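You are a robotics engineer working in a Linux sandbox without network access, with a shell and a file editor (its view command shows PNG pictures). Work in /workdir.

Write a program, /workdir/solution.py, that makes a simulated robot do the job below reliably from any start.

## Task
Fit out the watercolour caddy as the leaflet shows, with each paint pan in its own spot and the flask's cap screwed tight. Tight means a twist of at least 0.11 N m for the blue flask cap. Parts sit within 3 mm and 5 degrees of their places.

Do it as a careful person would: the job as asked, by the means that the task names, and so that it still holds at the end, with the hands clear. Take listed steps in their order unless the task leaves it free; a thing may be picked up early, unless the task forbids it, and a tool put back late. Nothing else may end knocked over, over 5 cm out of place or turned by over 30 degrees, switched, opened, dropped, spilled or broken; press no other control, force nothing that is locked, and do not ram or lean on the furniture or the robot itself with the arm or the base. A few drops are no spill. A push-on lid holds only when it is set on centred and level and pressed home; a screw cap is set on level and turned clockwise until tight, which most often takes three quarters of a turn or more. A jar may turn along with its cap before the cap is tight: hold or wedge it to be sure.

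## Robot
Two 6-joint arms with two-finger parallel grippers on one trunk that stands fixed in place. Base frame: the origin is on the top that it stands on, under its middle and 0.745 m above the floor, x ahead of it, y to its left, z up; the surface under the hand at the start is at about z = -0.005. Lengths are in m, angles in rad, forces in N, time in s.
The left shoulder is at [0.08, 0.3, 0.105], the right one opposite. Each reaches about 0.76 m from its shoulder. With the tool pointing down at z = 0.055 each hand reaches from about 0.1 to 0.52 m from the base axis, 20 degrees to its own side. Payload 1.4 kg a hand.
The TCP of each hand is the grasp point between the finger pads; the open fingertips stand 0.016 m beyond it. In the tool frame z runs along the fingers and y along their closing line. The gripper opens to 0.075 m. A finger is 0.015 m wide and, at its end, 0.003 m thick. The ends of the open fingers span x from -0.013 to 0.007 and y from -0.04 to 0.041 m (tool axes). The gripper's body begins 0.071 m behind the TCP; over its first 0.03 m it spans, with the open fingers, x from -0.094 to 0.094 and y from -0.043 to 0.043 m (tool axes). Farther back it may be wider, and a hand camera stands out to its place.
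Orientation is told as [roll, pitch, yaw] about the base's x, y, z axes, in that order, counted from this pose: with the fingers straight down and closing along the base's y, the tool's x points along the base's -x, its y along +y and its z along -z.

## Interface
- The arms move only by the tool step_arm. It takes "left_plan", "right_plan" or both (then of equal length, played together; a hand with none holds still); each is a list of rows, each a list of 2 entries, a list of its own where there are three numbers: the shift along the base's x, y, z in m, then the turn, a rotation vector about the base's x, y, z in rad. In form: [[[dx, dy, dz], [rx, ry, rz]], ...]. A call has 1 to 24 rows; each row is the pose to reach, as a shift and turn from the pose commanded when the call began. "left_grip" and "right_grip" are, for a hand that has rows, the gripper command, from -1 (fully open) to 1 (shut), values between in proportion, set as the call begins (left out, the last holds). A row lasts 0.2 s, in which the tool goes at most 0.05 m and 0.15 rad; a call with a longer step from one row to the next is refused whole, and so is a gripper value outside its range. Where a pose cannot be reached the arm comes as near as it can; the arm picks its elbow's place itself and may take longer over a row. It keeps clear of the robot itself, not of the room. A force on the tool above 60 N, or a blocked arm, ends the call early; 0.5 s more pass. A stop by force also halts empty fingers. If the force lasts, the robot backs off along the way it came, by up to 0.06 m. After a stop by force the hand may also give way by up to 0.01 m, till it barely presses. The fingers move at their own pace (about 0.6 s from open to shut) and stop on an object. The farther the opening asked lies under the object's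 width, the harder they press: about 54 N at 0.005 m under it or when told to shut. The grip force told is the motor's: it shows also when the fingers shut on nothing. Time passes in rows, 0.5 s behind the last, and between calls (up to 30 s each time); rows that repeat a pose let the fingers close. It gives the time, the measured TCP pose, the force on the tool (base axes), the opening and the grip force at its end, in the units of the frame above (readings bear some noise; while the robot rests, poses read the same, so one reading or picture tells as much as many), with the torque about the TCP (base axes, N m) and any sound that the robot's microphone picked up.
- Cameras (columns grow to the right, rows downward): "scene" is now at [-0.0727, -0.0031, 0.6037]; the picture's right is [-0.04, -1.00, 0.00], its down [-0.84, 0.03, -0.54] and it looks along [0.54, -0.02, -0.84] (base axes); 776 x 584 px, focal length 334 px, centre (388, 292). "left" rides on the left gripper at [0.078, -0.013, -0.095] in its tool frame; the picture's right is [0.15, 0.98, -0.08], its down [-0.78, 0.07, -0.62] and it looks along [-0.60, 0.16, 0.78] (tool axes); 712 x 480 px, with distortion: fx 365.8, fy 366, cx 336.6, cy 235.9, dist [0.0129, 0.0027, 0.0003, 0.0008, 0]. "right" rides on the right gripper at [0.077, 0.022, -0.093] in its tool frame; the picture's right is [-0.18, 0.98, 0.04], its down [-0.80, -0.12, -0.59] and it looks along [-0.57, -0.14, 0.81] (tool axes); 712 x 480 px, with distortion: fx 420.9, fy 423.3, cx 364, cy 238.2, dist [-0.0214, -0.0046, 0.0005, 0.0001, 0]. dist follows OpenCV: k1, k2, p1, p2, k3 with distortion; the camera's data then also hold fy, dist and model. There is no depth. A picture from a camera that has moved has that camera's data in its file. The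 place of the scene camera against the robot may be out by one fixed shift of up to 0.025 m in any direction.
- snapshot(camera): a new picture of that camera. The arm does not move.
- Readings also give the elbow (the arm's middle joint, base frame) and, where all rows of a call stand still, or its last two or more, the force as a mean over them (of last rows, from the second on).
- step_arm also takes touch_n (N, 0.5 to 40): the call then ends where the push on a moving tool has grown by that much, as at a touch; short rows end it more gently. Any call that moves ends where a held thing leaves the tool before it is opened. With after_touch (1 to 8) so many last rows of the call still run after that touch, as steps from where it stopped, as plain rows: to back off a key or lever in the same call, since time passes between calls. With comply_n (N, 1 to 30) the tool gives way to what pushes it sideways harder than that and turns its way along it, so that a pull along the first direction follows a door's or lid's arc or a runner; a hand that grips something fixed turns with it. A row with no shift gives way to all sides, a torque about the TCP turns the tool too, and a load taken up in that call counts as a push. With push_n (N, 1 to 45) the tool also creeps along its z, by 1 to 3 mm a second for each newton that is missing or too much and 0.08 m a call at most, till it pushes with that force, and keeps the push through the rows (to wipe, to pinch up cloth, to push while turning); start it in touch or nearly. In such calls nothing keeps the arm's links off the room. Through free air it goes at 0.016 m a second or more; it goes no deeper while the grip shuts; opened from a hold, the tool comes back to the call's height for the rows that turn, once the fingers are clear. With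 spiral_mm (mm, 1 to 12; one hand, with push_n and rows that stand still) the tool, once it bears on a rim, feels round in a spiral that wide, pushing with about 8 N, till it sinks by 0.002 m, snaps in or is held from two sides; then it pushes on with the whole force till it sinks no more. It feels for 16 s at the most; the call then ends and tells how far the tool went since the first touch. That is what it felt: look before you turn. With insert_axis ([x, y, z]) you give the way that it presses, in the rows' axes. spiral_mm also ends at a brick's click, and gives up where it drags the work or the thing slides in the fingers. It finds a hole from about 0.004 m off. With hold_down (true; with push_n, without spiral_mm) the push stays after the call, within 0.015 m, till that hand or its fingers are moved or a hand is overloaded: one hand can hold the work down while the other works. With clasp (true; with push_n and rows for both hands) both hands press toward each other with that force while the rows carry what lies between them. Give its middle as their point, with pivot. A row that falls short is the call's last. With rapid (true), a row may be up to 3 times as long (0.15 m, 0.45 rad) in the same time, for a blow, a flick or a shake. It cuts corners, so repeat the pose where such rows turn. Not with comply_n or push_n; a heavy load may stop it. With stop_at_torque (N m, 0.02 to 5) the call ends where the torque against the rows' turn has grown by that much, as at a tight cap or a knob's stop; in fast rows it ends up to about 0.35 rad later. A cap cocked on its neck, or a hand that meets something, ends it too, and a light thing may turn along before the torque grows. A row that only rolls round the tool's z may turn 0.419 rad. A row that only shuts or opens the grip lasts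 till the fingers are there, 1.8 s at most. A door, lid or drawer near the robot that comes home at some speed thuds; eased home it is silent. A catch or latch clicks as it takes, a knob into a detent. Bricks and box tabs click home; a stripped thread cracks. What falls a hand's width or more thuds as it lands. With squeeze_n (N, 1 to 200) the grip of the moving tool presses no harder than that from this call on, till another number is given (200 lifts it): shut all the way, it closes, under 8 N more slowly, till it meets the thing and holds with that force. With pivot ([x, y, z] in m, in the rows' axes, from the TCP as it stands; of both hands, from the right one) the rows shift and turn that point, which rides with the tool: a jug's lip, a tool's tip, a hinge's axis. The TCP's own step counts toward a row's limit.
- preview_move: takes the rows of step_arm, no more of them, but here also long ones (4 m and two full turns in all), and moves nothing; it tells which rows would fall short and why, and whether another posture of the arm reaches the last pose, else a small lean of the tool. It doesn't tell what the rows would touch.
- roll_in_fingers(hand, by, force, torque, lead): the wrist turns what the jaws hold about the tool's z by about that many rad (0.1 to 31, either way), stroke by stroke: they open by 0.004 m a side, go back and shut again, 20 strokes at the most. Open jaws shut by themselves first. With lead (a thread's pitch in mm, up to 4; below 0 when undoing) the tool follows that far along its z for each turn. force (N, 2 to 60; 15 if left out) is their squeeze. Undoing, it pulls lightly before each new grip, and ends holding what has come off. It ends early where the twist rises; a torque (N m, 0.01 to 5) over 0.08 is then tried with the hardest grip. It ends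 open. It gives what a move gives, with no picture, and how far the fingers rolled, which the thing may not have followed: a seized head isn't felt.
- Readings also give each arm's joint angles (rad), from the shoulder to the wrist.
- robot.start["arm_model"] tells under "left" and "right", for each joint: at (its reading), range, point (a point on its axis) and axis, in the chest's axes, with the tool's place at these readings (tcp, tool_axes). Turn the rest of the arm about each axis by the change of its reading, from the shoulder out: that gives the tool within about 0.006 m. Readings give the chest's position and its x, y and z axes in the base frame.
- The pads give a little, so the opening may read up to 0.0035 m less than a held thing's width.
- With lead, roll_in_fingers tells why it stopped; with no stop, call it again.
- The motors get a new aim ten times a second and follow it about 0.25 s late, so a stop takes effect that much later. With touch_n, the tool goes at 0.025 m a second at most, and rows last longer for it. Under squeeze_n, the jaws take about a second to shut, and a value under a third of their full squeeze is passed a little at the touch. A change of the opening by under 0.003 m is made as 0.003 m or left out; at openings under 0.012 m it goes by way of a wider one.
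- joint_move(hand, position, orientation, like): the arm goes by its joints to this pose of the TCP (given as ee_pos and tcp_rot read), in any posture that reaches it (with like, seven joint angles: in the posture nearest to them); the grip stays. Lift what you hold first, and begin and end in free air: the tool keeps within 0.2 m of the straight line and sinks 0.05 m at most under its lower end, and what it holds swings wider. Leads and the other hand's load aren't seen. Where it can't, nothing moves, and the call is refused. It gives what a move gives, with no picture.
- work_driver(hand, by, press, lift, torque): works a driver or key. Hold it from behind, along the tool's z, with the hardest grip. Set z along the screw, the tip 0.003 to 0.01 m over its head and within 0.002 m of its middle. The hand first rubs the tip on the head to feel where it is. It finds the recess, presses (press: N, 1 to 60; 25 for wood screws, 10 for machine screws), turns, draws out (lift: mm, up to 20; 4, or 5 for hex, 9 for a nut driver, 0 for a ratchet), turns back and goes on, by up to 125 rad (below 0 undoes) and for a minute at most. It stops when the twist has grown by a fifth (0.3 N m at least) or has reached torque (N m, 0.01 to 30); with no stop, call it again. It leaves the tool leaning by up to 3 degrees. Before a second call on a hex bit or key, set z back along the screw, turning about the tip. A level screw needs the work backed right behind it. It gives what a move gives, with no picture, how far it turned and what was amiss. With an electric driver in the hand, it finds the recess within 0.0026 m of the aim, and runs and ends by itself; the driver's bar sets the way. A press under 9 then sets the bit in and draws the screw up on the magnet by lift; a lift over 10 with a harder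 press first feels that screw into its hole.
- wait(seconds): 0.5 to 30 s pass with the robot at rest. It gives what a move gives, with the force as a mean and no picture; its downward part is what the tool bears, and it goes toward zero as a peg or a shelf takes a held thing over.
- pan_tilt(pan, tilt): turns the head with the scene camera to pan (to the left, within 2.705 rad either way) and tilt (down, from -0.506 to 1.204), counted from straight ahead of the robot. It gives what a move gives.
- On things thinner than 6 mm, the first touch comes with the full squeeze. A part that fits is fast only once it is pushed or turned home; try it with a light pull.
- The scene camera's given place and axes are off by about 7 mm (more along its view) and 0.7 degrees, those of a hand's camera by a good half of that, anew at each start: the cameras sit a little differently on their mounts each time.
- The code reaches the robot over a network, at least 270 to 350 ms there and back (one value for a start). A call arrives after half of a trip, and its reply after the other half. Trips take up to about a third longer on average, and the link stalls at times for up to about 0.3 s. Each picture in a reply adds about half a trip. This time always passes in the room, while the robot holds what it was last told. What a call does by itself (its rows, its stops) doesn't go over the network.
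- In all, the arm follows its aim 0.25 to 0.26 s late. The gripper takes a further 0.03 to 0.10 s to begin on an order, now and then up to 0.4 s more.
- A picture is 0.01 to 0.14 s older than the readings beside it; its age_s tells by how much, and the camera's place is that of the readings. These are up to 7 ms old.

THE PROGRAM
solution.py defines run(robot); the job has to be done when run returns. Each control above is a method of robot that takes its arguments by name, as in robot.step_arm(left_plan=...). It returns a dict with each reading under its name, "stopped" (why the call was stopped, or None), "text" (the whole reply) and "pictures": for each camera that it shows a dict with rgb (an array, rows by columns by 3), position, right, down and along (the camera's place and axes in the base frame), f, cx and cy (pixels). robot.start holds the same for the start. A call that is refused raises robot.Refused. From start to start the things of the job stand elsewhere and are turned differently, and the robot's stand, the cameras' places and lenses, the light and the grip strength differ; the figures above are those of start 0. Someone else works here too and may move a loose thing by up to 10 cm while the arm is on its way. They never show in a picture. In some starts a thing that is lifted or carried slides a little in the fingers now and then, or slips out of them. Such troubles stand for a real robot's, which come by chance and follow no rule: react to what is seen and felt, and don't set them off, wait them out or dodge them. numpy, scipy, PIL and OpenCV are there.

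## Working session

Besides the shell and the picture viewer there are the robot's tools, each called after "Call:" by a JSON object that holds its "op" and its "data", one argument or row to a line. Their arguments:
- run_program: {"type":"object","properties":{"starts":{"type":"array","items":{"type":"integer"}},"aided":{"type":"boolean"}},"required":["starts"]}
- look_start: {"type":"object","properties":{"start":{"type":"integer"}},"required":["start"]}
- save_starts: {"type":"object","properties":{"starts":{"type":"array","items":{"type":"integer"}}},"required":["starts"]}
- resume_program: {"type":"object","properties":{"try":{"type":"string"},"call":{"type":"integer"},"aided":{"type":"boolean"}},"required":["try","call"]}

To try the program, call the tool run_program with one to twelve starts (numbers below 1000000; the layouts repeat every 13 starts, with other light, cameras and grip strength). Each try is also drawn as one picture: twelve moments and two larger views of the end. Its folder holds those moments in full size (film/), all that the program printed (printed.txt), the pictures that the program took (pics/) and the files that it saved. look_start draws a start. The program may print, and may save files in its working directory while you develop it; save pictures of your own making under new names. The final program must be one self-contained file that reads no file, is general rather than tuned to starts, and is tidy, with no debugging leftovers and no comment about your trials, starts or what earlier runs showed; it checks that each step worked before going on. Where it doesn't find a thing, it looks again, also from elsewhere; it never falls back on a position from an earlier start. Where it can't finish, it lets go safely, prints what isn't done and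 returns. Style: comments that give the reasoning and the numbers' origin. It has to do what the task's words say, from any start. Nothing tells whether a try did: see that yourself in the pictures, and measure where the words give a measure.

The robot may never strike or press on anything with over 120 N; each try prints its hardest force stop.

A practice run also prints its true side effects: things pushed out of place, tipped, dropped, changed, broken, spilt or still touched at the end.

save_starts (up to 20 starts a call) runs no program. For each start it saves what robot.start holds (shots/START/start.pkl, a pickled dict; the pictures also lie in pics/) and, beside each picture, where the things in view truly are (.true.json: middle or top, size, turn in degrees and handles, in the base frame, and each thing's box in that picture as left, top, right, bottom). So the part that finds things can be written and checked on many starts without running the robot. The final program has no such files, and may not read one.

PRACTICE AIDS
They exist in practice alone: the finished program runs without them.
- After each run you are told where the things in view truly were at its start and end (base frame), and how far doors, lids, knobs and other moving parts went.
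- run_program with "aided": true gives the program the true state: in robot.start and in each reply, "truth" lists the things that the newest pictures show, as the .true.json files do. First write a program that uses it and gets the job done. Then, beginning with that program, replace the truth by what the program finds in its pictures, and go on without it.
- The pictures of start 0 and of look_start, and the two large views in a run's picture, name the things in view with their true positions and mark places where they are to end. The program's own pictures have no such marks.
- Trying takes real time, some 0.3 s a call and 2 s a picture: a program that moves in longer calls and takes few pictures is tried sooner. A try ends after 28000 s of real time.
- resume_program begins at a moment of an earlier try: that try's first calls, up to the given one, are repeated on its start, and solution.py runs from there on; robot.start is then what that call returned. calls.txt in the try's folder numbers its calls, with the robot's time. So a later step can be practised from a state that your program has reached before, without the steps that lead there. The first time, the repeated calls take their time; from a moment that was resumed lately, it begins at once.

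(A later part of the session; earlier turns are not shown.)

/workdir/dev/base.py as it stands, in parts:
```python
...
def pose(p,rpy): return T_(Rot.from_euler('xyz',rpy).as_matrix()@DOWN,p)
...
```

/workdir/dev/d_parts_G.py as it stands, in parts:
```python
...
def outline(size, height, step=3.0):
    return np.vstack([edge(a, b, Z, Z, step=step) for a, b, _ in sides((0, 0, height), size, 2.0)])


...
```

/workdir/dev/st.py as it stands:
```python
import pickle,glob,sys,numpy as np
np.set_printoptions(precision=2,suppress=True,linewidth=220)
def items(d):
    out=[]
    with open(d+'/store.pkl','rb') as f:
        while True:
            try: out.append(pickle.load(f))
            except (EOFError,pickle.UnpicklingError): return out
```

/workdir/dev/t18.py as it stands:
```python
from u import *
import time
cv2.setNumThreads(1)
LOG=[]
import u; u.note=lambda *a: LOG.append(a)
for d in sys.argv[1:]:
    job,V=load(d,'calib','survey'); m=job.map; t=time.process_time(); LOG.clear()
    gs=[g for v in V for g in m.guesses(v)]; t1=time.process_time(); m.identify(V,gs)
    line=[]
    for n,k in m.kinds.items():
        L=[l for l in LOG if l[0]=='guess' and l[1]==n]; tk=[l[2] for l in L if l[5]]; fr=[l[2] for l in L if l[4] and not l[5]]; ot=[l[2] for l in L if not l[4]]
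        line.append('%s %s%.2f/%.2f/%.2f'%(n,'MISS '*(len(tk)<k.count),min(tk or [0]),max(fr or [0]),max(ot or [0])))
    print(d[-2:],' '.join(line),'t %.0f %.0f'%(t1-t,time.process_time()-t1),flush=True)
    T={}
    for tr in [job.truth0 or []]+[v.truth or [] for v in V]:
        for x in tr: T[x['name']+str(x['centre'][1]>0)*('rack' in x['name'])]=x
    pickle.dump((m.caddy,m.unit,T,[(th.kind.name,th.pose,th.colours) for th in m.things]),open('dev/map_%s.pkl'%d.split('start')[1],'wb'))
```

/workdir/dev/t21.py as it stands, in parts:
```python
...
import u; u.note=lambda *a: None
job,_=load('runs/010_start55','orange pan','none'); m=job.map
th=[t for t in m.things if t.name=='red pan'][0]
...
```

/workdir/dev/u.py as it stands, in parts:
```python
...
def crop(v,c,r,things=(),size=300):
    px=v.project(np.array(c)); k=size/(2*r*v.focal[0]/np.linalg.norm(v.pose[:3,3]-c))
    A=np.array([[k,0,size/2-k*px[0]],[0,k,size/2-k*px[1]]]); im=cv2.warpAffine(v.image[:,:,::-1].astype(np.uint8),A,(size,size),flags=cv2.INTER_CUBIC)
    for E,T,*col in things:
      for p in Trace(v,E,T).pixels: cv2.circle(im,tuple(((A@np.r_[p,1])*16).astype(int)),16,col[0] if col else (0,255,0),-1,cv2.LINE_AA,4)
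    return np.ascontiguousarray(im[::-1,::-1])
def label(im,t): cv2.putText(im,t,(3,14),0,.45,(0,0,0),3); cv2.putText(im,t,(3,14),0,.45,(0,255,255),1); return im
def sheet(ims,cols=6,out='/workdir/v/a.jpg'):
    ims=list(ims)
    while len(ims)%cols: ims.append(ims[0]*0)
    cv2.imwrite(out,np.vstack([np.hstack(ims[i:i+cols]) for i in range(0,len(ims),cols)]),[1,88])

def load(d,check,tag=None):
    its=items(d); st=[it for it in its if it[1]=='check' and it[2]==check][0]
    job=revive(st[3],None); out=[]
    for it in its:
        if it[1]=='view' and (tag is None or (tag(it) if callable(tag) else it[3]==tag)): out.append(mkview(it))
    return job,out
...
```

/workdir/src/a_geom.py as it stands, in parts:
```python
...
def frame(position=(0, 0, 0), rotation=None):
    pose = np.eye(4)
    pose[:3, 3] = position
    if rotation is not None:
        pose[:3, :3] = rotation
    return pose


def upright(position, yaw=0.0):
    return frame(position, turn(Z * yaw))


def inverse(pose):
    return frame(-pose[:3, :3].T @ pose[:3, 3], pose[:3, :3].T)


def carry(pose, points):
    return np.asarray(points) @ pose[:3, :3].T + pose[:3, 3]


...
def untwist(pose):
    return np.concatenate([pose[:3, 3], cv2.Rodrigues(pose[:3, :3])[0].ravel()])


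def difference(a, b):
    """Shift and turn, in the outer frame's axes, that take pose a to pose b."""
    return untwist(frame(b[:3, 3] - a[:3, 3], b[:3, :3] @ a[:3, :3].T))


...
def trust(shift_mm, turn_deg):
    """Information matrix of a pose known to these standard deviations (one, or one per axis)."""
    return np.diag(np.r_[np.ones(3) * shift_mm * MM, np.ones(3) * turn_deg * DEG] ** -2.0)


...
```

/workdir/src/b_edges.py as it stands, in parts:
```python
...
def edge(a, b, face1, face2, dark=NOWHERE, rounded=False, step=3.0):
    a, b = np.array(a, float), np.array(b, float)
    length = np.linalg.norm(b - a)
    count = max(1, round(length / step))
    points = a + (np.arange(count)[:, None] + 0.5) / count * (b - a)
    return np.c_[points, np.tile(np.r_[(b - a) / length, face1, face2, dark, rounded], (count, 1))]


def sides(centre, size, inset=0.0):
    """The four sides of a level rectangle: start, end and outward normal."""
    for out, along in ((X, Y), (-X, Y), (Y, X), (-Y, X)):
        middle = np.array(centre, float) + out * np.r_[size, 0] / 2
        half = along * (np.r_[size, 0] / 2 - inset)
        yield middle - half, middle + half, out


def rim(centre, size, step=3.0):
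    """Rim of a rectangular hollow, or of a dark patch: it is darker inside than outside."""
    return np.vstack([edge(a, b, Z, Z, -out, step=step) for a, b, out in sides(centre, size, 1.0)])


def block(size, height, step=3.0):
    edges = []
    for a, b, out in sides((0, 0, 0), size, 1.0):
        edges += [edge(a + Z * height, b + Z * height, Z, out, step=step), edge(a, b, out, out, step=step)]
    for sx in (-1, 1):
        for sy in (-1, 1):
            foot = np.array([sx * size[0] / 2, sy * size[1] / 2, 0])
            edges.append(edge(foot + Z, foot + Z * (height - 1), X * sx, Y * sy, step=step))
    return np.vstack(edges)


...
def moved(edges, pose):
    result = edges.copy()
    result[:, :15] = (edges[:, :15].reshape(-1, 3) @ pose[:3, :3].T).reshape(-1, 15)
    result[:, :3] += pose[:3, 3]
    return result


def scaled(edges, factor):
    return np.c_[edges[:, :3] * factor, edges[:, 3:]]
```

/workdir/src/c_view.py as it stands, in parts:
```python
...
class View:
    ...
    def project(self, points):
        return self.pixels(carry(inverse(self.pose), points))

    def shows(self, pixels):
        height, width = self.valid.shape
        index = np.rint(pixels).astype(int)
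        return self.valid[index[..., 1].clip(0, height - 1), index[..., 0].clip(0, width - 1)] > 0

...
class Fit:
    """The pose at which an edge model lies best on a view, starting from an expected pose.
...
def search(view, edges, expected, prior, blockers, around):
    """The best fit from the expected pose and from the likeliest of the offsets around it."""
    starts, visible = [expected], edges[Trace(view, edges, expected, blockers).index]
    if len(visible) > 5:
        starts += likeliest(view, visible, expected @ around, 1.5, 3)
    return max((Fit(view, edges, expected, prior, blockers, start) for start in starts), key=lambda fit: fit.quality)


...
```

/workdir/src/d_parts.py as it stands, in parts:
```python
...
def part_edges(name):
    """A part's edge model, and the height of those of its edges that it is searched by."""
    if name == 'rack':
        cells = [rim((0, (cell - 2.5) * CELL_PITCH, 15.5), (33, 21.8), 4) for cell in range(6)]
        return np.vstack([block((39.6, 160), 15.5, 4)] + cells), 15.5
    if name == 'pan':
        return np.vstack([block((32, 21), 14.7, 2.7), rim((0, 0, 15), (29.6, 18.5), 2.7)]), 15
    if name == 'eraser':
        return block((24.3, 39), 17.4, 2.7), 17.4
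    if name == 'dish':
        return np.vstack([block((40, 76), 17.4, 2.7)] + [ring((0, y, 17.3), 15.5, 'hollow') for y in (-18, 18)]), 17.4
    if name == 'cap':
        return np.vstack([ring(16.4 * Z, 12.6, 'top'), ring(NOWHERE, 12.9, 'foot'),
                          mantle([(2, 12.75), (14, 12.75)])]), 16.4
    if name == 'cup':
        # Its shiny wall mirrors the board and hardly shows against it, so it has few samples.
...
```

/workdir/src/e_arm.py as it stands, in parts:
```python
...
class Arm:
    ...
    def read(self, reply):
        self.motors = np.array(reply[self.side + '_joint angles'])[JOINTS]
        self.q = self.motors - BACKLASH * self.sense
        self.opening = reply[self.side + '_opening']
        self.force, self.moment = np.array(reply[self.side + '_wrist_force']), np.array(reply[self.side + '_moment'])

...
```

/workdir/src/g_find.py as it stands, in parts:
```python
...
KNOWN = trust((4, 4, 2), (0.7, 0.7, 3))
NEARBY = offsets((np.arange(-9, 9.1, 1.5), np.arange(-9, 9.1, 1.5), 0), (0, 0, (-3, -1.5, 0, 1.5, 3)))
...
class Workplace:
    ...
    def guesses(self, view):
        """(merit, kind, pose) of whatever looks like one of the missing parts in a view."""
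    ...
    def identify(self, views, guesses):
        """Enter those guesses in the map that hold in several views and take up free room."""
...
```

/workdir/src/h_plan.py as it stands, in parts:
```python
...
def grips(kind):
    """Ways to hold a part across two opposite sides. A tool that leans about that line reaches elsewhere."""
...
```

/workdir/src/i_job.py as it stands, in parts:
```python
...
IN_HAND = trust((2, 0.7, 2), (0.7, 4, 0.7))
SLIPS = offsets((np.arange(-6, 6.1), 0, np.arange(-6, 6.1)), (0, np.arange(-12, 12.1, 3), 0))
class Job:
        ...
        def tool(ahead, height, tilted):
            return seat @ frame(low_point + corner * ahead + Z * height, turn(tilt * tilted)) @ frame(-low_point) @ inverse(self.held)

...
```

View /workdir/v/a.jpg

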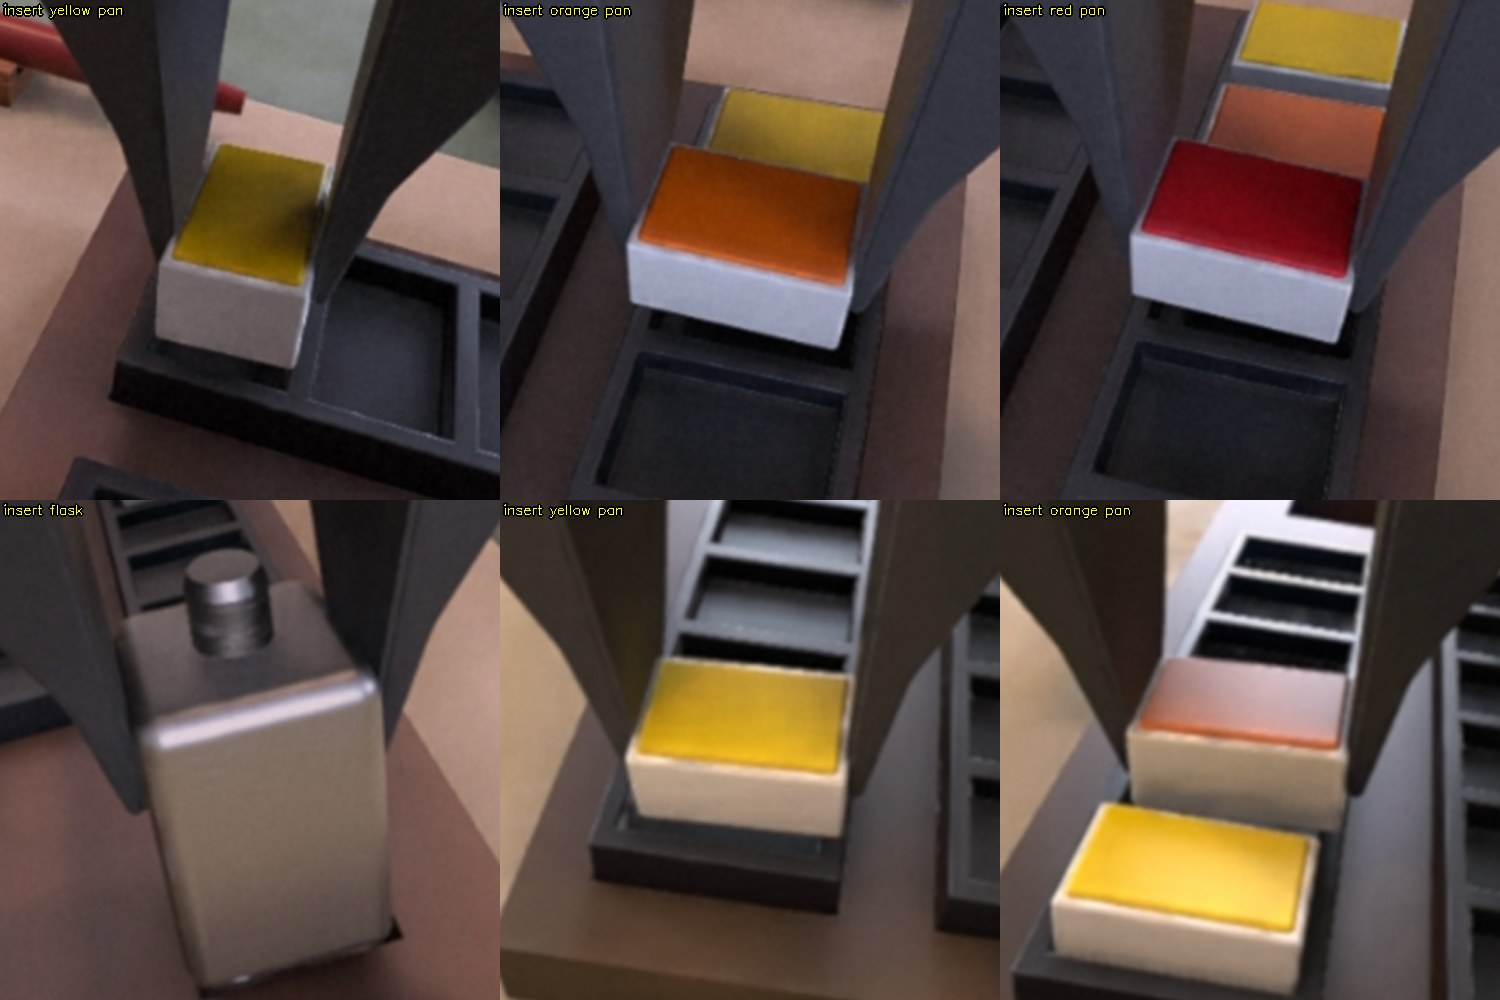

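```bash
cd /workdir && cat > dev/t23.py <<'E'
from u import *
import u; u.note=lambda *a: None
def model(hs,hp,size=(29.6,18.5),inset=0):
    near=[edge(a,b,o,o,-o,step=2.7) for a,b,o in sides((0,0,hs),size,1)]
    far=[edge(a,b,Z,o,rounded=True,step=2.7) for a,b,o in sides((0,0,hp),np.array(size)-inset,1)]
    return np.vstack([block((32,21),hs,2.7)]+near+far)
M={'old':part_edges('pan')[0],'14.7/15.7':model(14.7,15.7),'14.5/15.8':model(14.5,15.8),'14.3/15.8':model(14.3,15.8),'15/16':model(15,16),'14.6/16':model(14.6,16,(29.8,18.8),.6)}
S=[]
for d,ck in (('runs/010_start52','flask'),('runs/010_start55','orange pan'),('runs/010_start54','yellow pan')):
    job,V=load(d,ck,lambda it: it[3].startswith('insert') and 'pan' in it[3]); k=job.map.kinds['pan']
    for v in V:
        f,g=max(((search(v,moved(k.edges,inverse(g.tool)),v.tool,IN_HAND,(),SLIPS),g) for g in grips(k) if abs(g.width-v.opening)<.004),key=lambda e:e[0].quality-2*abs(untwist(inverse(v.tool)@e[0].pose)[4]))
        S.append((v,g,f,k))
for n,E in M.items():
    o=[]
    for v,g,f,k in S:
        F=Fit(v,moved(scaled(E,k.unit),inverse(g.tool)),v.tool,IN_HAND,start=f.pose); o.append((F.quality,untwist(inverse(v.tool)@F.pose)[4]*1e3))
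    o=np.array(o); print(n,o[:,0].mean().round(3),o[:,1].round())
E
python3 dev/t23.py | head
```

```text
old 0.871 [-26. -35.  58.  59. -86.  81. -18. -26. -40. -43. -18. -18.]
14.7/15.7 0.913 [ -14.  -18.   64.   69. -137.   90.   -8.  -26.  -15.  -19.   -4.   -2.]
14.5/15.8 0.904 [ -11.  -14.   72.   77. -101.   98.   -8.  -21.   -5.  -30.    0.   -2.]
14.3/15.8 0.851 [  -7.  -13.   78.   83. -116.  105.   -3.  -15.    4.  -24.    4.   -0.]
15/16 0.841 [  29.   24.   57.   61. -136.   83.   24.   -7.  -17.  -16.   -3.   22.]
14.6/16 0.885 [ -9. -12.  72.  77. -11.  99.   6. -16.   2. -25.   0.   5.]
```

```bash
cd /workdir && cat >> dev/t23.py <<'E'
ims=[]
for i in (3,5,9):
    v,g,f,k=S[i]; E=moved(scaled(M['14.7/15.7'],k.unit),inverse(g.tool))
    for prior,st in ((IN_HAND,f.pose),(trust((2,.7,2),(.7,.05,.7)),frame(f.pose[:3,3],v.tool[:3,:3]))):
        F=Fit(v,E,v.tool,prior,start=st); ims.append(label(crop(v,carry(v.tool,(0,0,.016)),.026,[(E,F.pose)],size=520),'%.2f %s'%(F.quality,(untwist(inverse(v.tool)@F.pose)*1e3).round(1))))
sheet(ims[::2]+ims[1::2],3)
E
python3 dev/t23.py | tail -1
```

```text
14.6/16 0.885 [ -9. -12.  72.  77. -11.  99.   6. -16.   2. -25.   0.   5.]
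```

View /workdir/v/a.jpg

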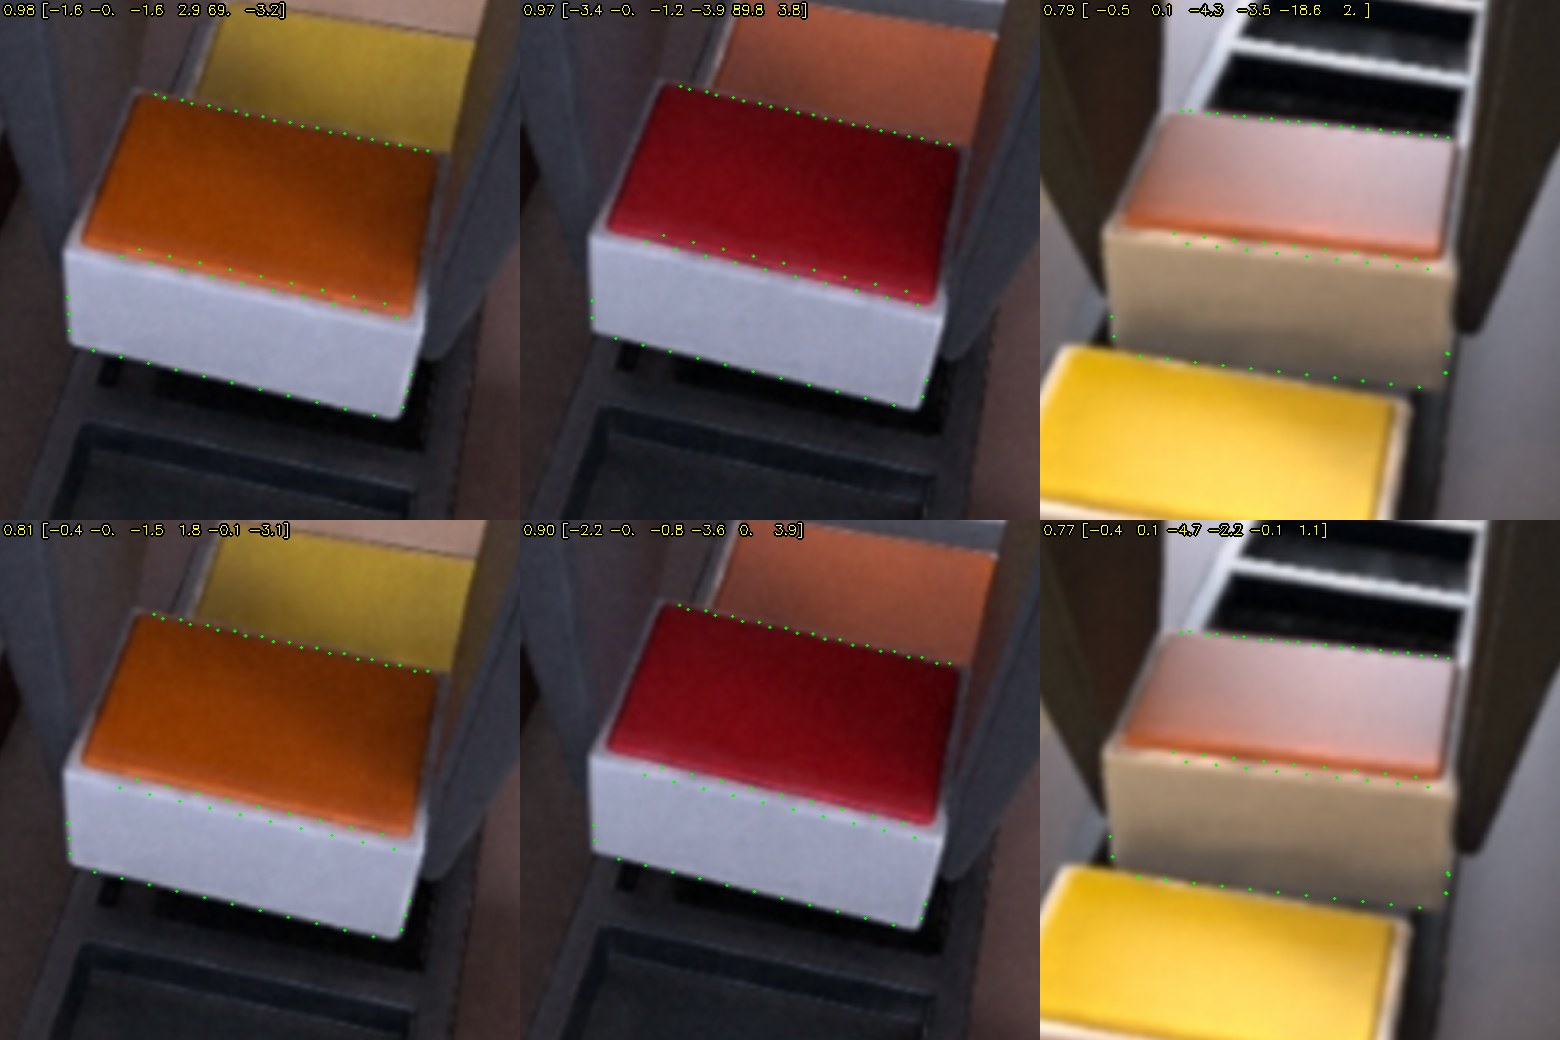

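```bash
cd /workdir && python3 - <<'E'
import re
s=open('src/b_edges.py').read()
s=s.replace('''def block(size, height, step=3.0):
    edges = []
    for a, b, out in sides((0, 0, 0), size, 1.0):
        edges += [edge(a + Z * height, b + Z * height, Z, out, step=step), edge(a, b, out, out, step=step)]''','''def block(size, height, step=3.0, rounded=False):
    edges = []
    for a, b, out in sides((0, 0, 0), size, 1.0):
        edges += [edge(a + Z * height, b + Z * height, Z, out, rounded=rounded, step=step),
                  edge(a, b, out, out, step=step)]''')
open('src/b_edges.py','w').write(s)
s=open('src/d_parts.py').read()
s=s.replace('''        return np.vstack([block((32, 21), 14.7, 2.7), rim((0, 0, 15), (29.6, 18.5), 2.7)]), 15
''','''        # The paint stands 1 mm proud. Beside it, the shell's upper edge shows only on the outline.
        near = [edge(a, b, out, out, -out, step=2.7) for a, b, out in sides(14.6 * Z, (29.6, 18.5), 1)]
        far = [edge(a, b, Z, out, rounded=True, step=2.7) for a, b, out in sides(15.7 * Z, (29.3, 18.2), 1)]
        return np.vstack([block((32, 21), 14.6, 2.7, True)] + near + far), 15
''')
open('src/d_parts.py','w').write(s)
E
python3 dev/t23.py | head -1
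export OMP_NUM_THREADS=1; mkdir -p /tmp/maps; cp dev/map_*.pkl /tmp/maps/
(python3 dev/t18.py runs/009_start{39,40,41,42,43} > /tmp/a.txt &  python3 dev/t18.py runs/009_start{44,45,47,48,49} > /tmp/b.txt; wait); cat /tmp/a.txt /tmp/b.txt | cut -c1-260
```

```text
old 0.963 [ -6. -10. -16. -13.  12.  17.  -8. -13. -19. -19.  -0.   6.]
39 rack 0.93/0.00/0.00 pan MISS 0.69/0.57/0.00 flask 0.73/0.00/0.00 cap 0.93/0.00/0.00 eraser 0.77/0.00/0.00 dish 0.76/0.00/0.00 cup 0.85/0.00/0.00 brush 0.94/0.00/0.00 t 30 2
40 rack 0.93/0.00/0.00 pan 0.69/0.00/0.00 flask 0.79/0.54/0.00 cap 0.92/0.00/0.00 eraser 0.83/0.00/0.00 dish 0.93/0.00/0.00 cup 0.86/0.00/0.00 brush 0.69/0.00/0.00 t 26 2
41 rack 0.89/0.00/0.00 pan 0.72/0.64/0.00 flask 0.83/0.00/0.00 cap 0.96/0.00/0.00 eraser 0.86/0.00/0.00 dish 0.95/0.00/0.00 cup 0.87/0.00/0.00 brush 0.86/0.00/0.00 t 29 2
42 rack 0.94/0.00/0.00 pan MISS 0.59/0.53/0.00 flask 0.71/0.00/0.00 cap 0.94/0.00/0.00 eraser 0.72/0.00/0.00 dish 0.82/0.00/0.00 cup 0.88/0.00/0.00 brush 0.88/0.00/0.00 t 28 2
43 rack 0.94/0.00/0.00 pan 0.65/0.62/0.00 flask 0.80/0.00/0.00 cap 0.96/0.00/0.00 eraser 0.78/0.56/0.00 dish 0.95/0.00/0.00 cup 0.88/0.00/0.00 brush 0.85/0.51/0.00 t 21 2
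44 rack 0.93/0.00/0.00 pan 0.68/0.63/0.00 flask 0.86/0.00/0.00 cap 0.92/0.00/0.00 eraser 0.79/0.64/0.00 dish 0.94/0.00/0.00 cup 0.82/0.00/0.00 brush 0.92/0.00/0.00 t 27 2
45 rack 0.94/0.00/0.00 pan 0.64/0.55/0.00 flask 0.76/0.51/0.00 cap 0.94/0.00/0.00 eraser 0.81/0.00/0.00 dish 0.74/0.00/0.00 cup 0.86/0.00/0.00 brush 0.84/0.51/0.00 t 25 2
47 rack 0.92/0.00/0.00 pan 0.62/0.57/0.00 flask MISS 0.00/0.00/0.00 cap 0.94/0.00/0.00 eraser 0.72/0.00/0.00 dish MISS 0.00/0.53/0.00 cup 0.85/0.00/0.00 brush 0.86/0.00/0.00 t 24 2
48 rack 0.93/0.00/0.00 pan MISS 0.78/0.55/0.00 flask 0.86/0.00/0.00 cap 0.94/0.00/0.00 eraser 0.82/0.00/0.00 dish 0.85/0.00/0.00 cup 0.87/0.00/0.00 brush 0.88/0.00/0.00 t 26 2
49 rack 0.92/0.00/0.00 pan 0.66/0.57/0.00 flask 0.71/0.00/0.00 cap 0.94/0.00/0.00 eraser 0.79/0.51/0.00 dish 0.74/0.00/0.00 cup 0.87/0.00/0.00 brush 0.87/0.00/0.00 t 29 1
```

```bash
cd /workdir && cat > dev/t24.py <<'E'
from u import *
cv2.setNumThreads(1)
d=sys.argv[1]
job,V=load(d,'calib','survey'); m=job.map
gs=[g for v in V for g in m.guesses(v)]; m.identify(V,gs)
E
export OMP_NUM_THREADS=1; (python3 dev/t24.py runs/009_start47 > /tmp/a.txt & python3 dev/t24.py runs/009_start41 > /tmp/b.txt; wait); cut -c1-150 /tmp/a.txt | head -40; echo; grep pan /tmp/b.txt | tail -7| cut -c1-150; grep -c guess runs/009_start47/notes.txt; cat runs/009_start47/printed.txt | tail -3
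```

```text
[0] guess cap 0.94 [0.96 0.93 0.93 0.93 0.1 ] free TAKEN [  35.4 -406.6   -0.3] 0
[0] guess rack 0.936 [0.95 0.94 0.92 0.88 0.78 0.65] free TAKEN [ 135.1 -370.9   -1.9] 1
[0] guess pan 0.919 [0.96 0.96 0.84 0.55 0.46] free TAKEN [-58.2 274.   -0.7] 69
[0] guess rack 0.917 [0.92 0.92 0.91 0.9  0.89 0.82] free TAKEN [149.3  -3.1  -0.3] 170
[0] guess pan 0.906 [0.93 0.93 0.86 0.84 0.81] free TAKEN [-17.8 173.2  -2.4] -3
[0] guess pan 0.896 [0.96 0.9  0.83 0.82 0.8  0.8 ] free TAKEN [100.3 191.7  -1.7] 150
[0] guess pan 0.875 [0.89 0.87 0.87 0.83 0.82 0.82] free TAKEN [104.2 256.4  -2.7] 129
[0] guess brush 0.865 [0.87 0.86 0.86 0.83 0.8  0.6 ] free TAKEN [150.7 221.9   6.3] 173
[0] guess pan 0.862 [0.88 0.88 0.83 0.78 0.76 0.75] free TAKEN [  6.7 216.6  -1.2] 13
[0] guess cup 0.848 [0.86 0.85 0.84 0.77 0.38 0.15] free TAKEN [ 119.8 -506.    -0.9] -7
[0] guess pan 0.837 [0.91 0.81 0.8  0.79 0.79 0.78] free TAKEN [ 33.6 258.2  -0.8] 125
[0] guess pan 0.791 [0.84 0.81 0.72 0.68 0.41] free TAKEN [  38.2 -276.1   -2.4] 55
[0] guess pan 0.752 [0.82 0.73 0.71 0.7  0.53 0.49] free TAKEN [  82.  -280.8   -0.7] 54
[0] guess eraser 0.724 [0.78 0.77 0.62 0.34 0.24] free TAKEN [  47.7 -489.3    1.6] 175
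[0] guess pan 0.721 [0.8  0.7  0.66 0.63 0.39 0.32] free TAKEN [  78.8 -361.7   -2.4] -1
[0] guess pan 0.683 [0.93 0.64 0.48 0.47] free TAKEN [  23.3 -343.1   -2.6] 147
[0] guess pan 0.664 [0.81 0.78] free TAKEN [ -33.9 -278.7   -2. ] 105
[0] guess pan 0.616 [0.74 0.65 0.46] free TAKEN [ -22.5 -336.7   -3.3] 54
[0] guess pan 0.565 [0.6  0.57 0.53 0.31 0.18 0.17] free  [ 205.4 -484.4    1.8] 86
[0] guess dish 0.531 [0.79] free  [ -45.9 -498.2   -2.8] 99
[0] guess pan 0.518 [0.68 0.47 0.41 0.19 0.16 0.15] free  [ 130.  -548.4   -0.2] -4
[0] guess pan 0.503 [0.59 0.48 0.44 0.43 0.35 0.26] free  [ 136.6 -465.    -0.3] 87

[0] guess pan 0.848 [0.88 0.84 0.83] free TAKEN [-49.4 186.6   0.5] 55
[0] guess pan 0.829 [0.92 0.79 0.78 0.76 0.75 0.71] free TAKEN [  93.4 -291.1   -3.1] 61
[0] guess pan 0.765 [0.8  0.77 0.72] free TAKEN [ -43.3 -372.1   -1.3] 15
[0] guess pan 0.721 [0.95 0.81] free TAKEN [-65.5 241.6   0. ] 92
[0] guess pan 0.638 [0.7  0.64 0.58 0.57 0.38 0.37] free  [ 217.1 -541.3   -0.2] 90
[0] guess pan 0.554 [0.58 0.55 0.53 0.3  0.28 0.28] free  [ 142.9 -538.6   -0.2] 174
[0] guess pan 0.549 [0.58 0.54 0.53 0.5  0.5  0.48] free  [ 169.5 -457.1   -1.5] 83
0
```

```bash
cd /workdir && cat > dev/t25.py <<'E'
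from u import *
import u; u.note=lambda *a: None
job,V=load('runs/009_start47','calib','survey'); m=job.map; k=m.kinds['flask']
caddy,unit,T,things=pickle.load(open('/tmp/maps/map_47.pkl','rb')); print([t[0] for t in things])
t=[v for n,v in T.items() if 'flask' in n][0]; c=[v for n,v in T.items() if 'caddy' in n][0]
P=m.caddy@inverse(upright((*c['centre'][:2],0),np.radians(c['yaw']+90)))@upright((*t['centre'][:2],0),np.radians(t['yaw']))
ims=[]
for v in V:
    if v.shows(v.project(carry(P,k.outline[:,:3]))).mean()>.4:
        f=search(v,k.edges,P,KNOWN,(),NEARBY); ims.append(label(crop(v,P[:3,3]+.03*Z,.06,[(k.edges,f.pose)],size=380),'%.2f %.2f %s'%(f.quality,f.seen,(difference(P,f.pose)[:3]*1e3).round())))
        ahead = v.pose[:3, 2] * (1, 1, 0); centre = v.pose[:3, 3] * (1, 1, 0) + 0.07 * ahead / np.linalg.norm(ahead)
        print(np.linalg.norm(centre-P[:3,3]).round(3),[(round(g[0],2),(difference(P,g[2])[:2]*1e3).round()) for g in m.guesses(v) if g[1] is k])
sheet(ims,4)
E
python3 dev/t25.py | head -20 | cut -c1-250
```

```text
['cap', 'rack', 'pan', 'rack', 'pan', 'brush', 'cup', 'pan', 'pan', 'pan', 'pan', 'pan', 'pan', 'pan', 'eraser', 'pan', 'pan', 'pan']
0.176 [(0.38, array([-54., -74.])), (0.34, array([ 16., -36.])), (0.25, array([ 15., -64.]))]
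0.217 [(0.31, array([-132.,  -70.])), (0.35, array([-79., -71.])), (0.35, array([-69., -72.]))]
0.07 [(0.46, array([19., 87.])), (0.31, array([ 79., -60.])), (0.53, array([21., 59.]))]
0.075 [(0.52, array([34., 17.])), (0.49, array([32., 67.])), (0.27, array([ 28., -62.]))]
0.091 [(0.55, array([27., 68.])), (0.57, array([27., 96.])), (0.31, array([-17.,  80.]))]
0.235 [(0.3, array([-63., 173.])), (0.19, array([-116.,  128.])), (0.29, array([-24., 166.]))]
0.2 [(0.37, array([-14., 321.])), (np.float64(0.58), array([ 31., 131.])), (0.22, array([-50., 171.]))]
```

View /workdir/v/a.jpg

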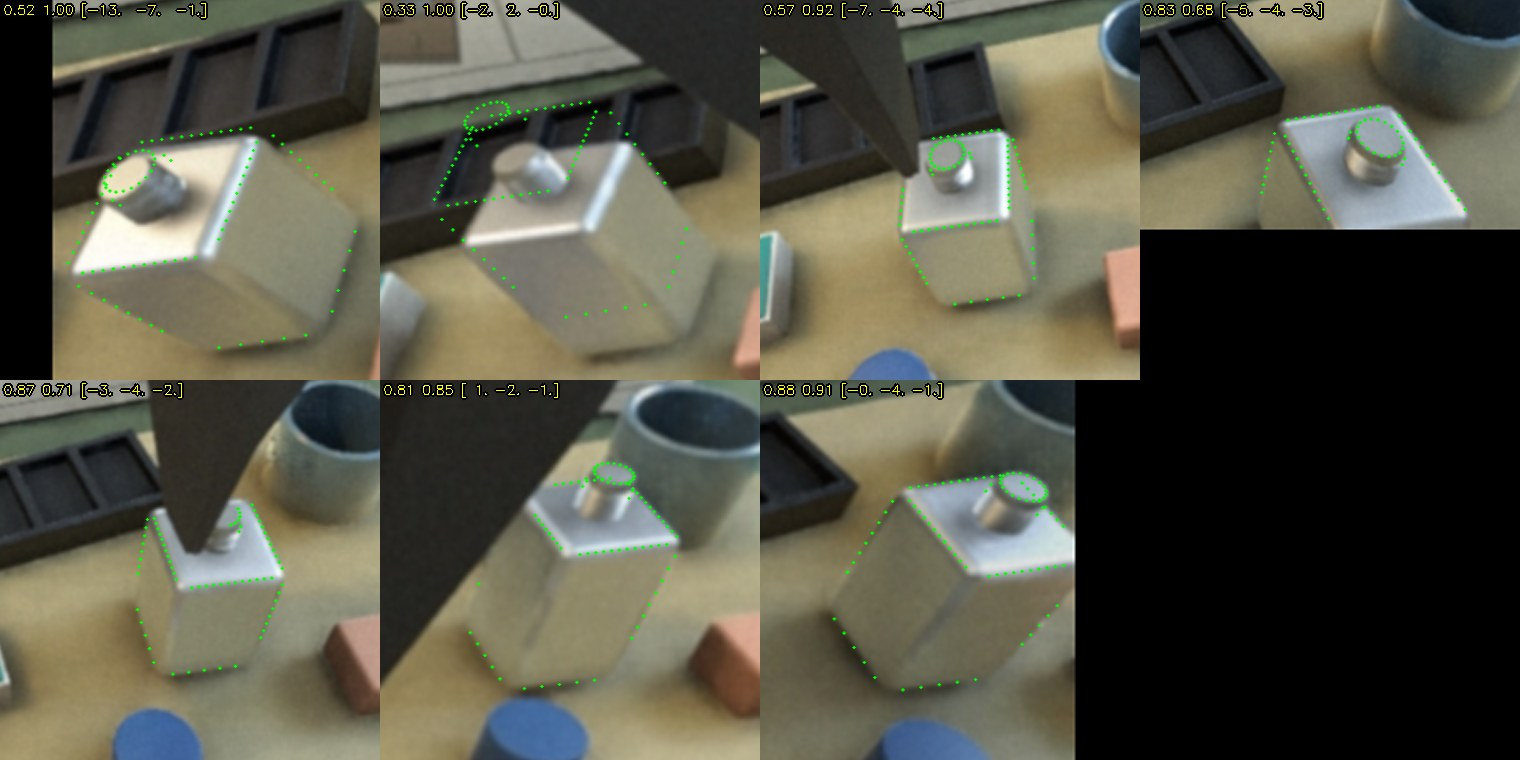

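```bash
cd /workdir && cat > dev/t26.py <<'E'
from u import *
import u; u.note=lambda *a: None
# true command in joint space is unknown by a fixed pose offset; rebuild it from the summed rows
for d,ck in (('runs/010_start52','flask'),):
    job,_=load(d,ck,'none'); a=job.arms[0]
    for it in items(d):
        if it[1]=='play' and it[2]=='left' and it[0]>100:
            c,_,side,start,rows,q,sense,free,F,M,fr,aim,_=it
            print(c,int(free),'j2 d %6.0f s %4.1f miss %5.1f fr %4.1f | j3 d %6.0f s %4.1f miss %5.1f fr %4.1f | j4 d %6.0f s %4.1f miss %5.1f fr %4.1f'%tuple(x for j in (1,2,3) for x in ((rows[-1]-start)[j]*1e3,sense[j],(q-rows[-1])[j]*1e3,fr[j]*1e3)),q[1:3].round(2))
E
python3 dev/t26.py | head -75 | cut -c1-150
```

```text
102 1 j2 d    800 s  1.0 miss  -4.0 fr 10.8 | j3 d   -724 s  1.0 miss   3.6 fr  9.6 | j4 d    -57 s -1.0 miss  -1.1 fr  9.2 [0.68 1.18]
104 1 j2 d     -2 s -0.2 miss   0.5 fr 11.2 | j3 d     62 s  1.0 miss  -3.1 fr  9.3 | j4 d    -66 s -1.0 miss   4.7 fr  9.1 [0.68 1.23]
105 0 j2 d      7 s  1.0 miss  -1.4 fr 11.2 | j3 d     44 s  1.0 miss  -0.1 fr  9.6 | j4 d    -53 s -1.0 miss  -1.1 fr  9.6 [0.69 1.28]
107 1 j2 d   -359 s  1.0 miss   1.3 fr 11.2 | j3 d    365 s  1.0 miss   4.3 fr  9.6 | j4 d     -9 s -1.0 miss   0.4 fr  9.6 [0.34 1.66]
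109 1 j2 d     52 s  1.0 miss  -0.1 fr 11.1 | j3 d      6 s  1.0 miss   2.2 fr  9.2 | j4 d    -16 s -1.0 miss  -0.7 fr  9.6 [0.39 1.66]
110 1 j2 d      0 s  1.0 miss   6.9 fr 11.1 | j3 d     -2 s -0.5 miss   1.2 fr  9.2 | j4 d      1 s -0.5 miss  -1.4 fr  9.6 [0.4  1.66]
111 1 j2 d     -7 s -1.0 miss   6.1 fr 11.1 | j3 d     -1 s -1.0 miss   2.2 fr  9.2 | j4 d      1 s  0.4 miss  -1.8 fr  9.6 [0.39 1.66]
113 0 j2 d     -1 s -1.0 miss   1.2 fr 11.1 | j3 d     22 s  1.0 miss  -0.8 fr  9.2 | j4 d    -30 s -1.0 miss  -4.3 fr  9.6 [0.39 1.68]
114 0 j2 d     13 s  1.0 miss   1.9 fr 11.1 | j3 d    -19 s -1.0 miss   0.3 fr  9.2 | j4 d     10 s  1.0 miss   5.7 fr  9.6 [0.41 1.66]
115 0 j2 d    -48 s -1.0 miss  -1.1 fr 11.1 | j3 d     73 s  1.0 miss  -0.7 fr  9.2 | j4 d    -78 s -1.0 miss   2.1 fr  9.6 [0.36 1.74]
116 0 j2 d      3 s  1.0 miss  -4.2 fr 11.1 | j3 d     17 s  1.0 miss -16.3 fr  9.2 | j4 d    -21 s -1.0 miss  20.6 fr  9.6 [0.36 1.74]
118 1 j2 d    -23 s -1.0 miss   3.4 fr 11.1 | j3 d    -82 s -1.0 miss   0.1 fr  9.2 | j4 d    105 s  1.0 miss  -5.2 fr  9.6 [0.34 1.66]
121 1 j2 d   -445 s -1.0 miss   1.6 fr 11.1 | j3 d    243 s  1.0 miss  -4.3 fr  9.2 | j4 d    194 s -0.4 miss  -9.6 fr 10.1 [-0.11  1.89]
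137 1 j2 d    947 s  1.0 miss   1.3 fr 11.3 | j3 d   -982 s  1.0 miss   6.8 fr  9.6 | j4 d     44 s -1.0 miss  -5.9 fr 10.1 [0.84 0.92]
139 1 j2 d      0 s  1.0 miss   6.8 fr 11.1 | j3 d     39 s  1.0 miss  -5.0 fr  8.9 | j4 d    -41 s -1.0 miss   1.3 fr  9.5 [0.85 0.95]
140 1 j2 d     -7 s -1.0 miss  10.0 fr 11.1 | j3 d      5 s  1.0 miss  -3.0 fr  9.4 | j4 d     -1 s -1.0 miss   1.3 fr  9.7 [0.85 0.95]
141 1 j2 d    -10 s -1.0 miss   8.0 fr 11.1 | j3 d      3 s  1.0 miss  -3.0 fr  9.4 | j4 d     -1 s -1.0 miss   1.3 fr  9.7 [0.85 0.95]
142 0 j2 d     -8 s -1.0 miss   5.9 fr 11.1 | j3 d     55 s  1.0 miss  -1.4 fr  9.4 | j4 d    -54 s -1.0 miss   0.8 fr  9.7 [0.85 1.  ]
144 1 j2 d   -627 s  1.0 miss   7.4 fr 11.1 | j3 d    790 s  1.0 miss  -3.0 fr  9.4 | j4 d   -165 s -1.0 miss   0.7 fr  9.7 [0.23 1.8 ]
146 1 j2 d     25 s  1.0 miss   2.8 fr 10.4 | j3 d     33 s  1.0 miss   3.0 fr  9.7 | j4 d    -41 s -1.0 miss  -0.6 fr  9.7 [0.25 1.83]
147 1 j2 d     -3 s -0.9 miss   4.0 fr 10.4 | j3 d     -3 s -1.0 miss   0.0 fr  9.4 | j4 d      1 s -0.6 miss  -1.2 fr  9.7 [0.26 1.83]
149 0 j2 d      1 s -0.4 miss  -1.0 fr 10.4 | j3 d     29 s  1.0 miss  -5.7 fr  9.4 | j4 d    -36 s -1.0 miss   5.6 fr  9.7 [0.26 1.85]
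150 0 j2 d      9 s  1.0 miss   0.0 fr 10.4 | j3 d     -5 s -1.0 miss  -2.2 fr  9.4 | j4 d     -3 s -1.0 miss   3.7 fr  9.7 [0.26 1.85]
151 0 j2 d    -32 s -1.0 miss   3.7 fr 10.4 | j3 d     59 s  1.0 miss  -9.0 fr  9.4 | j4 d    -65 s -1.0 miss   8.8 fr  9.7 [0.24 1.9 ]
152 0 j2 d      0 s -0.8 miss  -4.5 fr 10.4 | j3 d     24 s  1.0 miss -18.5 fr  9.4 | j4 d    -27 s -1.0 miss  22.3 fr  9.7 [0.23 1.9 ]
154 1 j2 d    -27 s -1.0 miss   1.9 fr 10.4 | j3 d    -82 s -1.0 miss  -0.1 fr  9.4 | j4 d    109 s  1.0 miss   1.5 fr  9.7 [0.2  1.82]
157 1 j2 d    753 s  1.0 miss  -0.1 fr 10.4 | j3 d  -1138 s  1.0 miss  -9.3 fr  9.4 | j4 d    199 s -1.0 miss   3.3 fr  9.5 [0.96 0.68]
159 1 j2 d      4 s  1.0 miss   7.2 fr 10.4 | j3 d     40 s  1.0 miss   7.1 fr 10.4 | j4 d    -33 s -1.0 miss  -9.4 fr  9.8 [0.97 0.72]
160 1 j2 d     -7 s -1.0 miss  10.4 fr 10.4 | j3 d     -7 s -1.0 miss -20.9 fr  9.6 | j4 d      9 s  1.0 miss  17.8 fr  8.9 [0.97 0.7 ]
161 1 j2 d    -10 s -1.0 miss   8.4 fr 10.4 | j3 d     21 s  1.0 miss  -2.9 fr  9.6 | j4 d    -18 s -1.0 miss   1.6 fr  8.9 [0.97 0.71]
162 0 j2 d    -20 s -1.0 miss   7.8 fr 10.4 | j3 d     75 s  1.0 miss  -2.0 fr  9.6 | j4 d    -62 s -1.0 miss   6.2 fr  8.9 [0.96 0.79]
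164 1 j2 d   -716 s  1.0 miss   3.3 fr 10.4 | j3 d    939 s  1.0 miss  -3.6 fr  9.6 | j4 d   -266 s -1.0 miss   7.5 fr  8.9 [0.24 1.72]
166 1 j2 d     75 s  1.0 miss  -0.1 fr 10.1 | j3 d    -30 s -1.0 miss   0.2 fr 10.0 | j4 d     34 s  1.0 miss  -0.2 fr  9.6 [0.32 1.69]
167 1 j2 d      0 s  1.0 miss   1.9 fr 10.1 | j3 d     -0 s -1.0 miss   0.2 fr 10.0 | j4 d      0 s  1.0 miss  -0.2 fr  9.7 [0.32 1.69]
169 0 j2 d     16 s  1.0 miss   0.9 fr 10.1 | j3 d      9 s  1.0 miss  -7.3 fr 10.0 | j4 d    -19 s -1.0 miss   5.7 fr  9.7 [0.33 1.69]
170 0 j2 d     16 s  1.0 miss   2.4 fr 10.1 | j3 d    -15 s -1.0 miss   1.3 fr 10.0 | j4 d      1 s -0.1 miss   6.4 fr  9.7 [0.35 1.68]
171 0 j2 d    -62 s -1.0 miss   7.3 fr 10.1 | j3 d     87 s  1.0 miss  -5.9 fr 10.0 | j4 d    -93 s -1.0 miss   9.8 fr  9.7 [0.3  1.76]
172 0 j2 d     -6 s -1.0 miss   1.5 fr 10.1 | j3 d     27 s  1.0 miss -19.9 fr 10.0 | j4 d    -33 s -1.0 miss  25.6 fr  9.7 [0.29 1.76]
174 1 j2 d    -19 s -1.0 miss   7.1 fr 10.1 | j3 d    -88 s -1.0 miss   1.2 fr 10.0 | j4 d    107 s  1.0 miss  -0.0 fr  9.7 [0.28 1.68]
177 1 j2 d    239 s  1.0 miss   0.5 fr 10.1 | j3 d   -224 s  1.0 miss  -4.9 fr 10.1 | j4 d    197 s -1.0 miss   3.1 fr  9.7 [0.52 1.45]
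179 1 j2 d     -8 s -1.0 miss   4.5 fr 10.0 | j3 d     73 s  1.0 miss   3.8 fr 10.6 | j4 d    -77 s -1.0 miss  -1.0 fr 10.0 [0.52 1.52]
180 1 j2 d     -4 s -1.0 miss   2.5 fr 10.0 | j3 d     -4 s -1.0 miss  -0.2 fr 10.3 | j4 d      1 s -0.3 miss  -3.9 fr  9.9 [0.51 1.52]
181 1 j2 d     -2 s -1.0 miss   2.4 fr 10.0 | j3 d      0 s -0.9 miss  -3.2 fr 10.3 | j4 d      4 s  1.0 miss   1.2 fr  9.9 [0.51 1.52]
182 0 j2 d      9 s  1.0 miss  -8.3 fr 10.0 | j3 d     37 s  1.0 miss   5.5 fr 10.3 | j4 d    -47 s -1.0 miss  -6.2 fr  9.9 [0.51 1.56]
184 1 j2 d   -209 s  1.0 miss   3.1 fr 10.0 | j3 d     78 s  1.0 miss  -2.3 fr 10.3 | j4 d    127 s -1.0 miss  -2.9 fr  9.9 [0.32 1.64]
186 1 j2 d     59 s  1.0 miss  -2.7 fr  9.7 | j3 d     -3 s -0.7 miss  -0.5 fr 10.5 | j4 d      8 s  1.0 miss   3.6 fr  9.6 [0.38 1.63]
188 0 j2 d      7 s  1.0 miss   0.0 fr 10.0 | j3 d     26 s  1.0 miss  -5.2 fr 10.5 | j4 d    -34 s -1.0 miss   7.1 fr  9.6 [0.38 1.65]
189 0 j2 d     17 s  1.0 miss   4.4 fr 10.0 | j3 d    -18 s -1.0 miss  -2.7 fr 10.5 | j4 d      0 s -0.9 miss   8.7 fr  9.6 [0.4  1.63]
190 0 j2 d    -67 s -1.0 miss   5.3 fr 10.0 | j3 d     82 s  1.0 miss  -4.4 fr 10.5 | j4 d    -83 s -1.0 miss   3.8 fr  9.6 [0.34 1.71]
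191 0 j2 d     -3 s -1.0 miss  -3.5 fr 10.0 | j3 d     25 s  1.0 miss -16.4 fr 10.5 | j4 d    -26 s -1.0 miss  18.3 fr  9.6 [0.34 1.72]
193 1 j2 d    -19 s -1.0 miss   5.0 fr 10.0 | j3 d    -87 s -1.0 miss  -1.5 fr 10.5 | j4 d    106 s  1.0 miss   0.8 fr  9.6 [0.32 1.63]
197 1 j2 d    -77 s  1.0 miss   7.8 fr 10.0 | j3 d    201 s  1.0 miss  -6.9 fr 10.3 | j4 d   -134 s -1.0 miss   3.7 fr  9.5 [0.25 1.82]
199 1 j2 d     11 s  1.0 miss   4.7 fr  9.2 | j3 d     45 s  1.0 miss   3.7 fr 11.0 | j4 d    -55 s -1.0 miss  -3.6 fr  9.9 [0.27 1.87]
200 1 j2 d     -5 s -1.0 miss   5.9 fr  9.2 | j3 d     -4 s -1.0 miss  -5.3 fr 10.7 | j4 d      4 s  1.0 miss   3.6 fr  9.5 [0.27 1.86]
201 1 j2 d     -6 s -1.0 miss   3.9 fr  9.2 | j3 d      5 s  1.0 miss  -1.3 fr 10.7 | j4 d     -4 s -1.0 miss  -0.6 fr  9.5 [0.27 1.87]
202 0 j2 d     12 s  1.0 miss   1.0 fr  9.2 | j3 d     34 s  1.0 miss  -1.3 fr 10.7 | j4 d    -48 s -1.0 miss   3.1 fr  9.5 [0.28 1.9 ]
205 1 j2 d     41 s  1.0 miss   1.7 fr  9.2 | j3 d   -279 s  1.0 miss  -0.8 fr 10.7 | j4 d    230 s -1.0 miss   4.0 fr  9.5 [0.33 1.63]
207 1 j2 d     51 s  1.0 miss  -2.6 fr  9.1 | j3 d     -0 s  0.8 miss   0.3 fr 10.7 | j4 d     -5 s -1.0 miss   2.7 fr  9.9 [0.37 1.63]
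208 1 j2 d      3 s  1.0 miss   0.4 fr  9.3 | j3 d     -0 s  0.6 miss   0.3 fr 10.7 | j4 d     -3 s -1.0 miss  -1.3 fr  9.9 [0.38 1.63]
209 1 j2 d     -0 s  0.8 miss   0.5 fr  9.3 | j3 d     -0 s  0.3 miss   0.4 fr 10.7 | j4 d      1 s -0.1 miss   1.5 fr  9.9 [0.38 1.63]
211 0 j2 d      2 s  1.0 miss  -0.3 fr  9.3 | j3 d     21 s  1.0 miss   0.0 fr 10.7 | j4 d    -27 s -1.0 miss   0.5 fr  9.9 [0.38 1.65]
212 0 j2 d     15 s  1.0 miss   1.7 fr  9.3 | j3 d    -21 s -1.0 miss  -4.8 fr 10.7 | j4 d      6 s  1.0 miss   7.5 fr  9.9 [0.4  1.62]
213 0 j2 d    -54 s -1.0 miss  -5.5 fr  9.3 | j3 d     74 s  1.0 miss  -1.6 fr 10.7 | j4 d    -70 s -1.0 miss  -2.3 fr  9.9 [0.34 1.7 ]
214 0 j2 d      8 s  1.0 miss -11.7 fr  9.3 | j3 d     22 s  1.0 miss -14.2 fr 10.7 | j4 d    -20 s -1.0 miss  10.9 fr  9.9 [0.33 1.7 ]
216 1 j2 d    -18 s -1.0 miss   7.4 fr  9.3 | j3 d    -88 s -1.0 miss  -0.7 fr 10.7 | j4 d    106 s  1.0 miss  -1.2 fr  9.9 [0.33 1.62]
219 1 j2 d   -438 s -1.0 miss  -0.4 fr  9.3 | j3 d    278 s  1.0 miss   0.7 fr 10.7 | j4 d    155 s -1.0 miss -13.8 fr 10.0 [-0.11  1.9 ]
```

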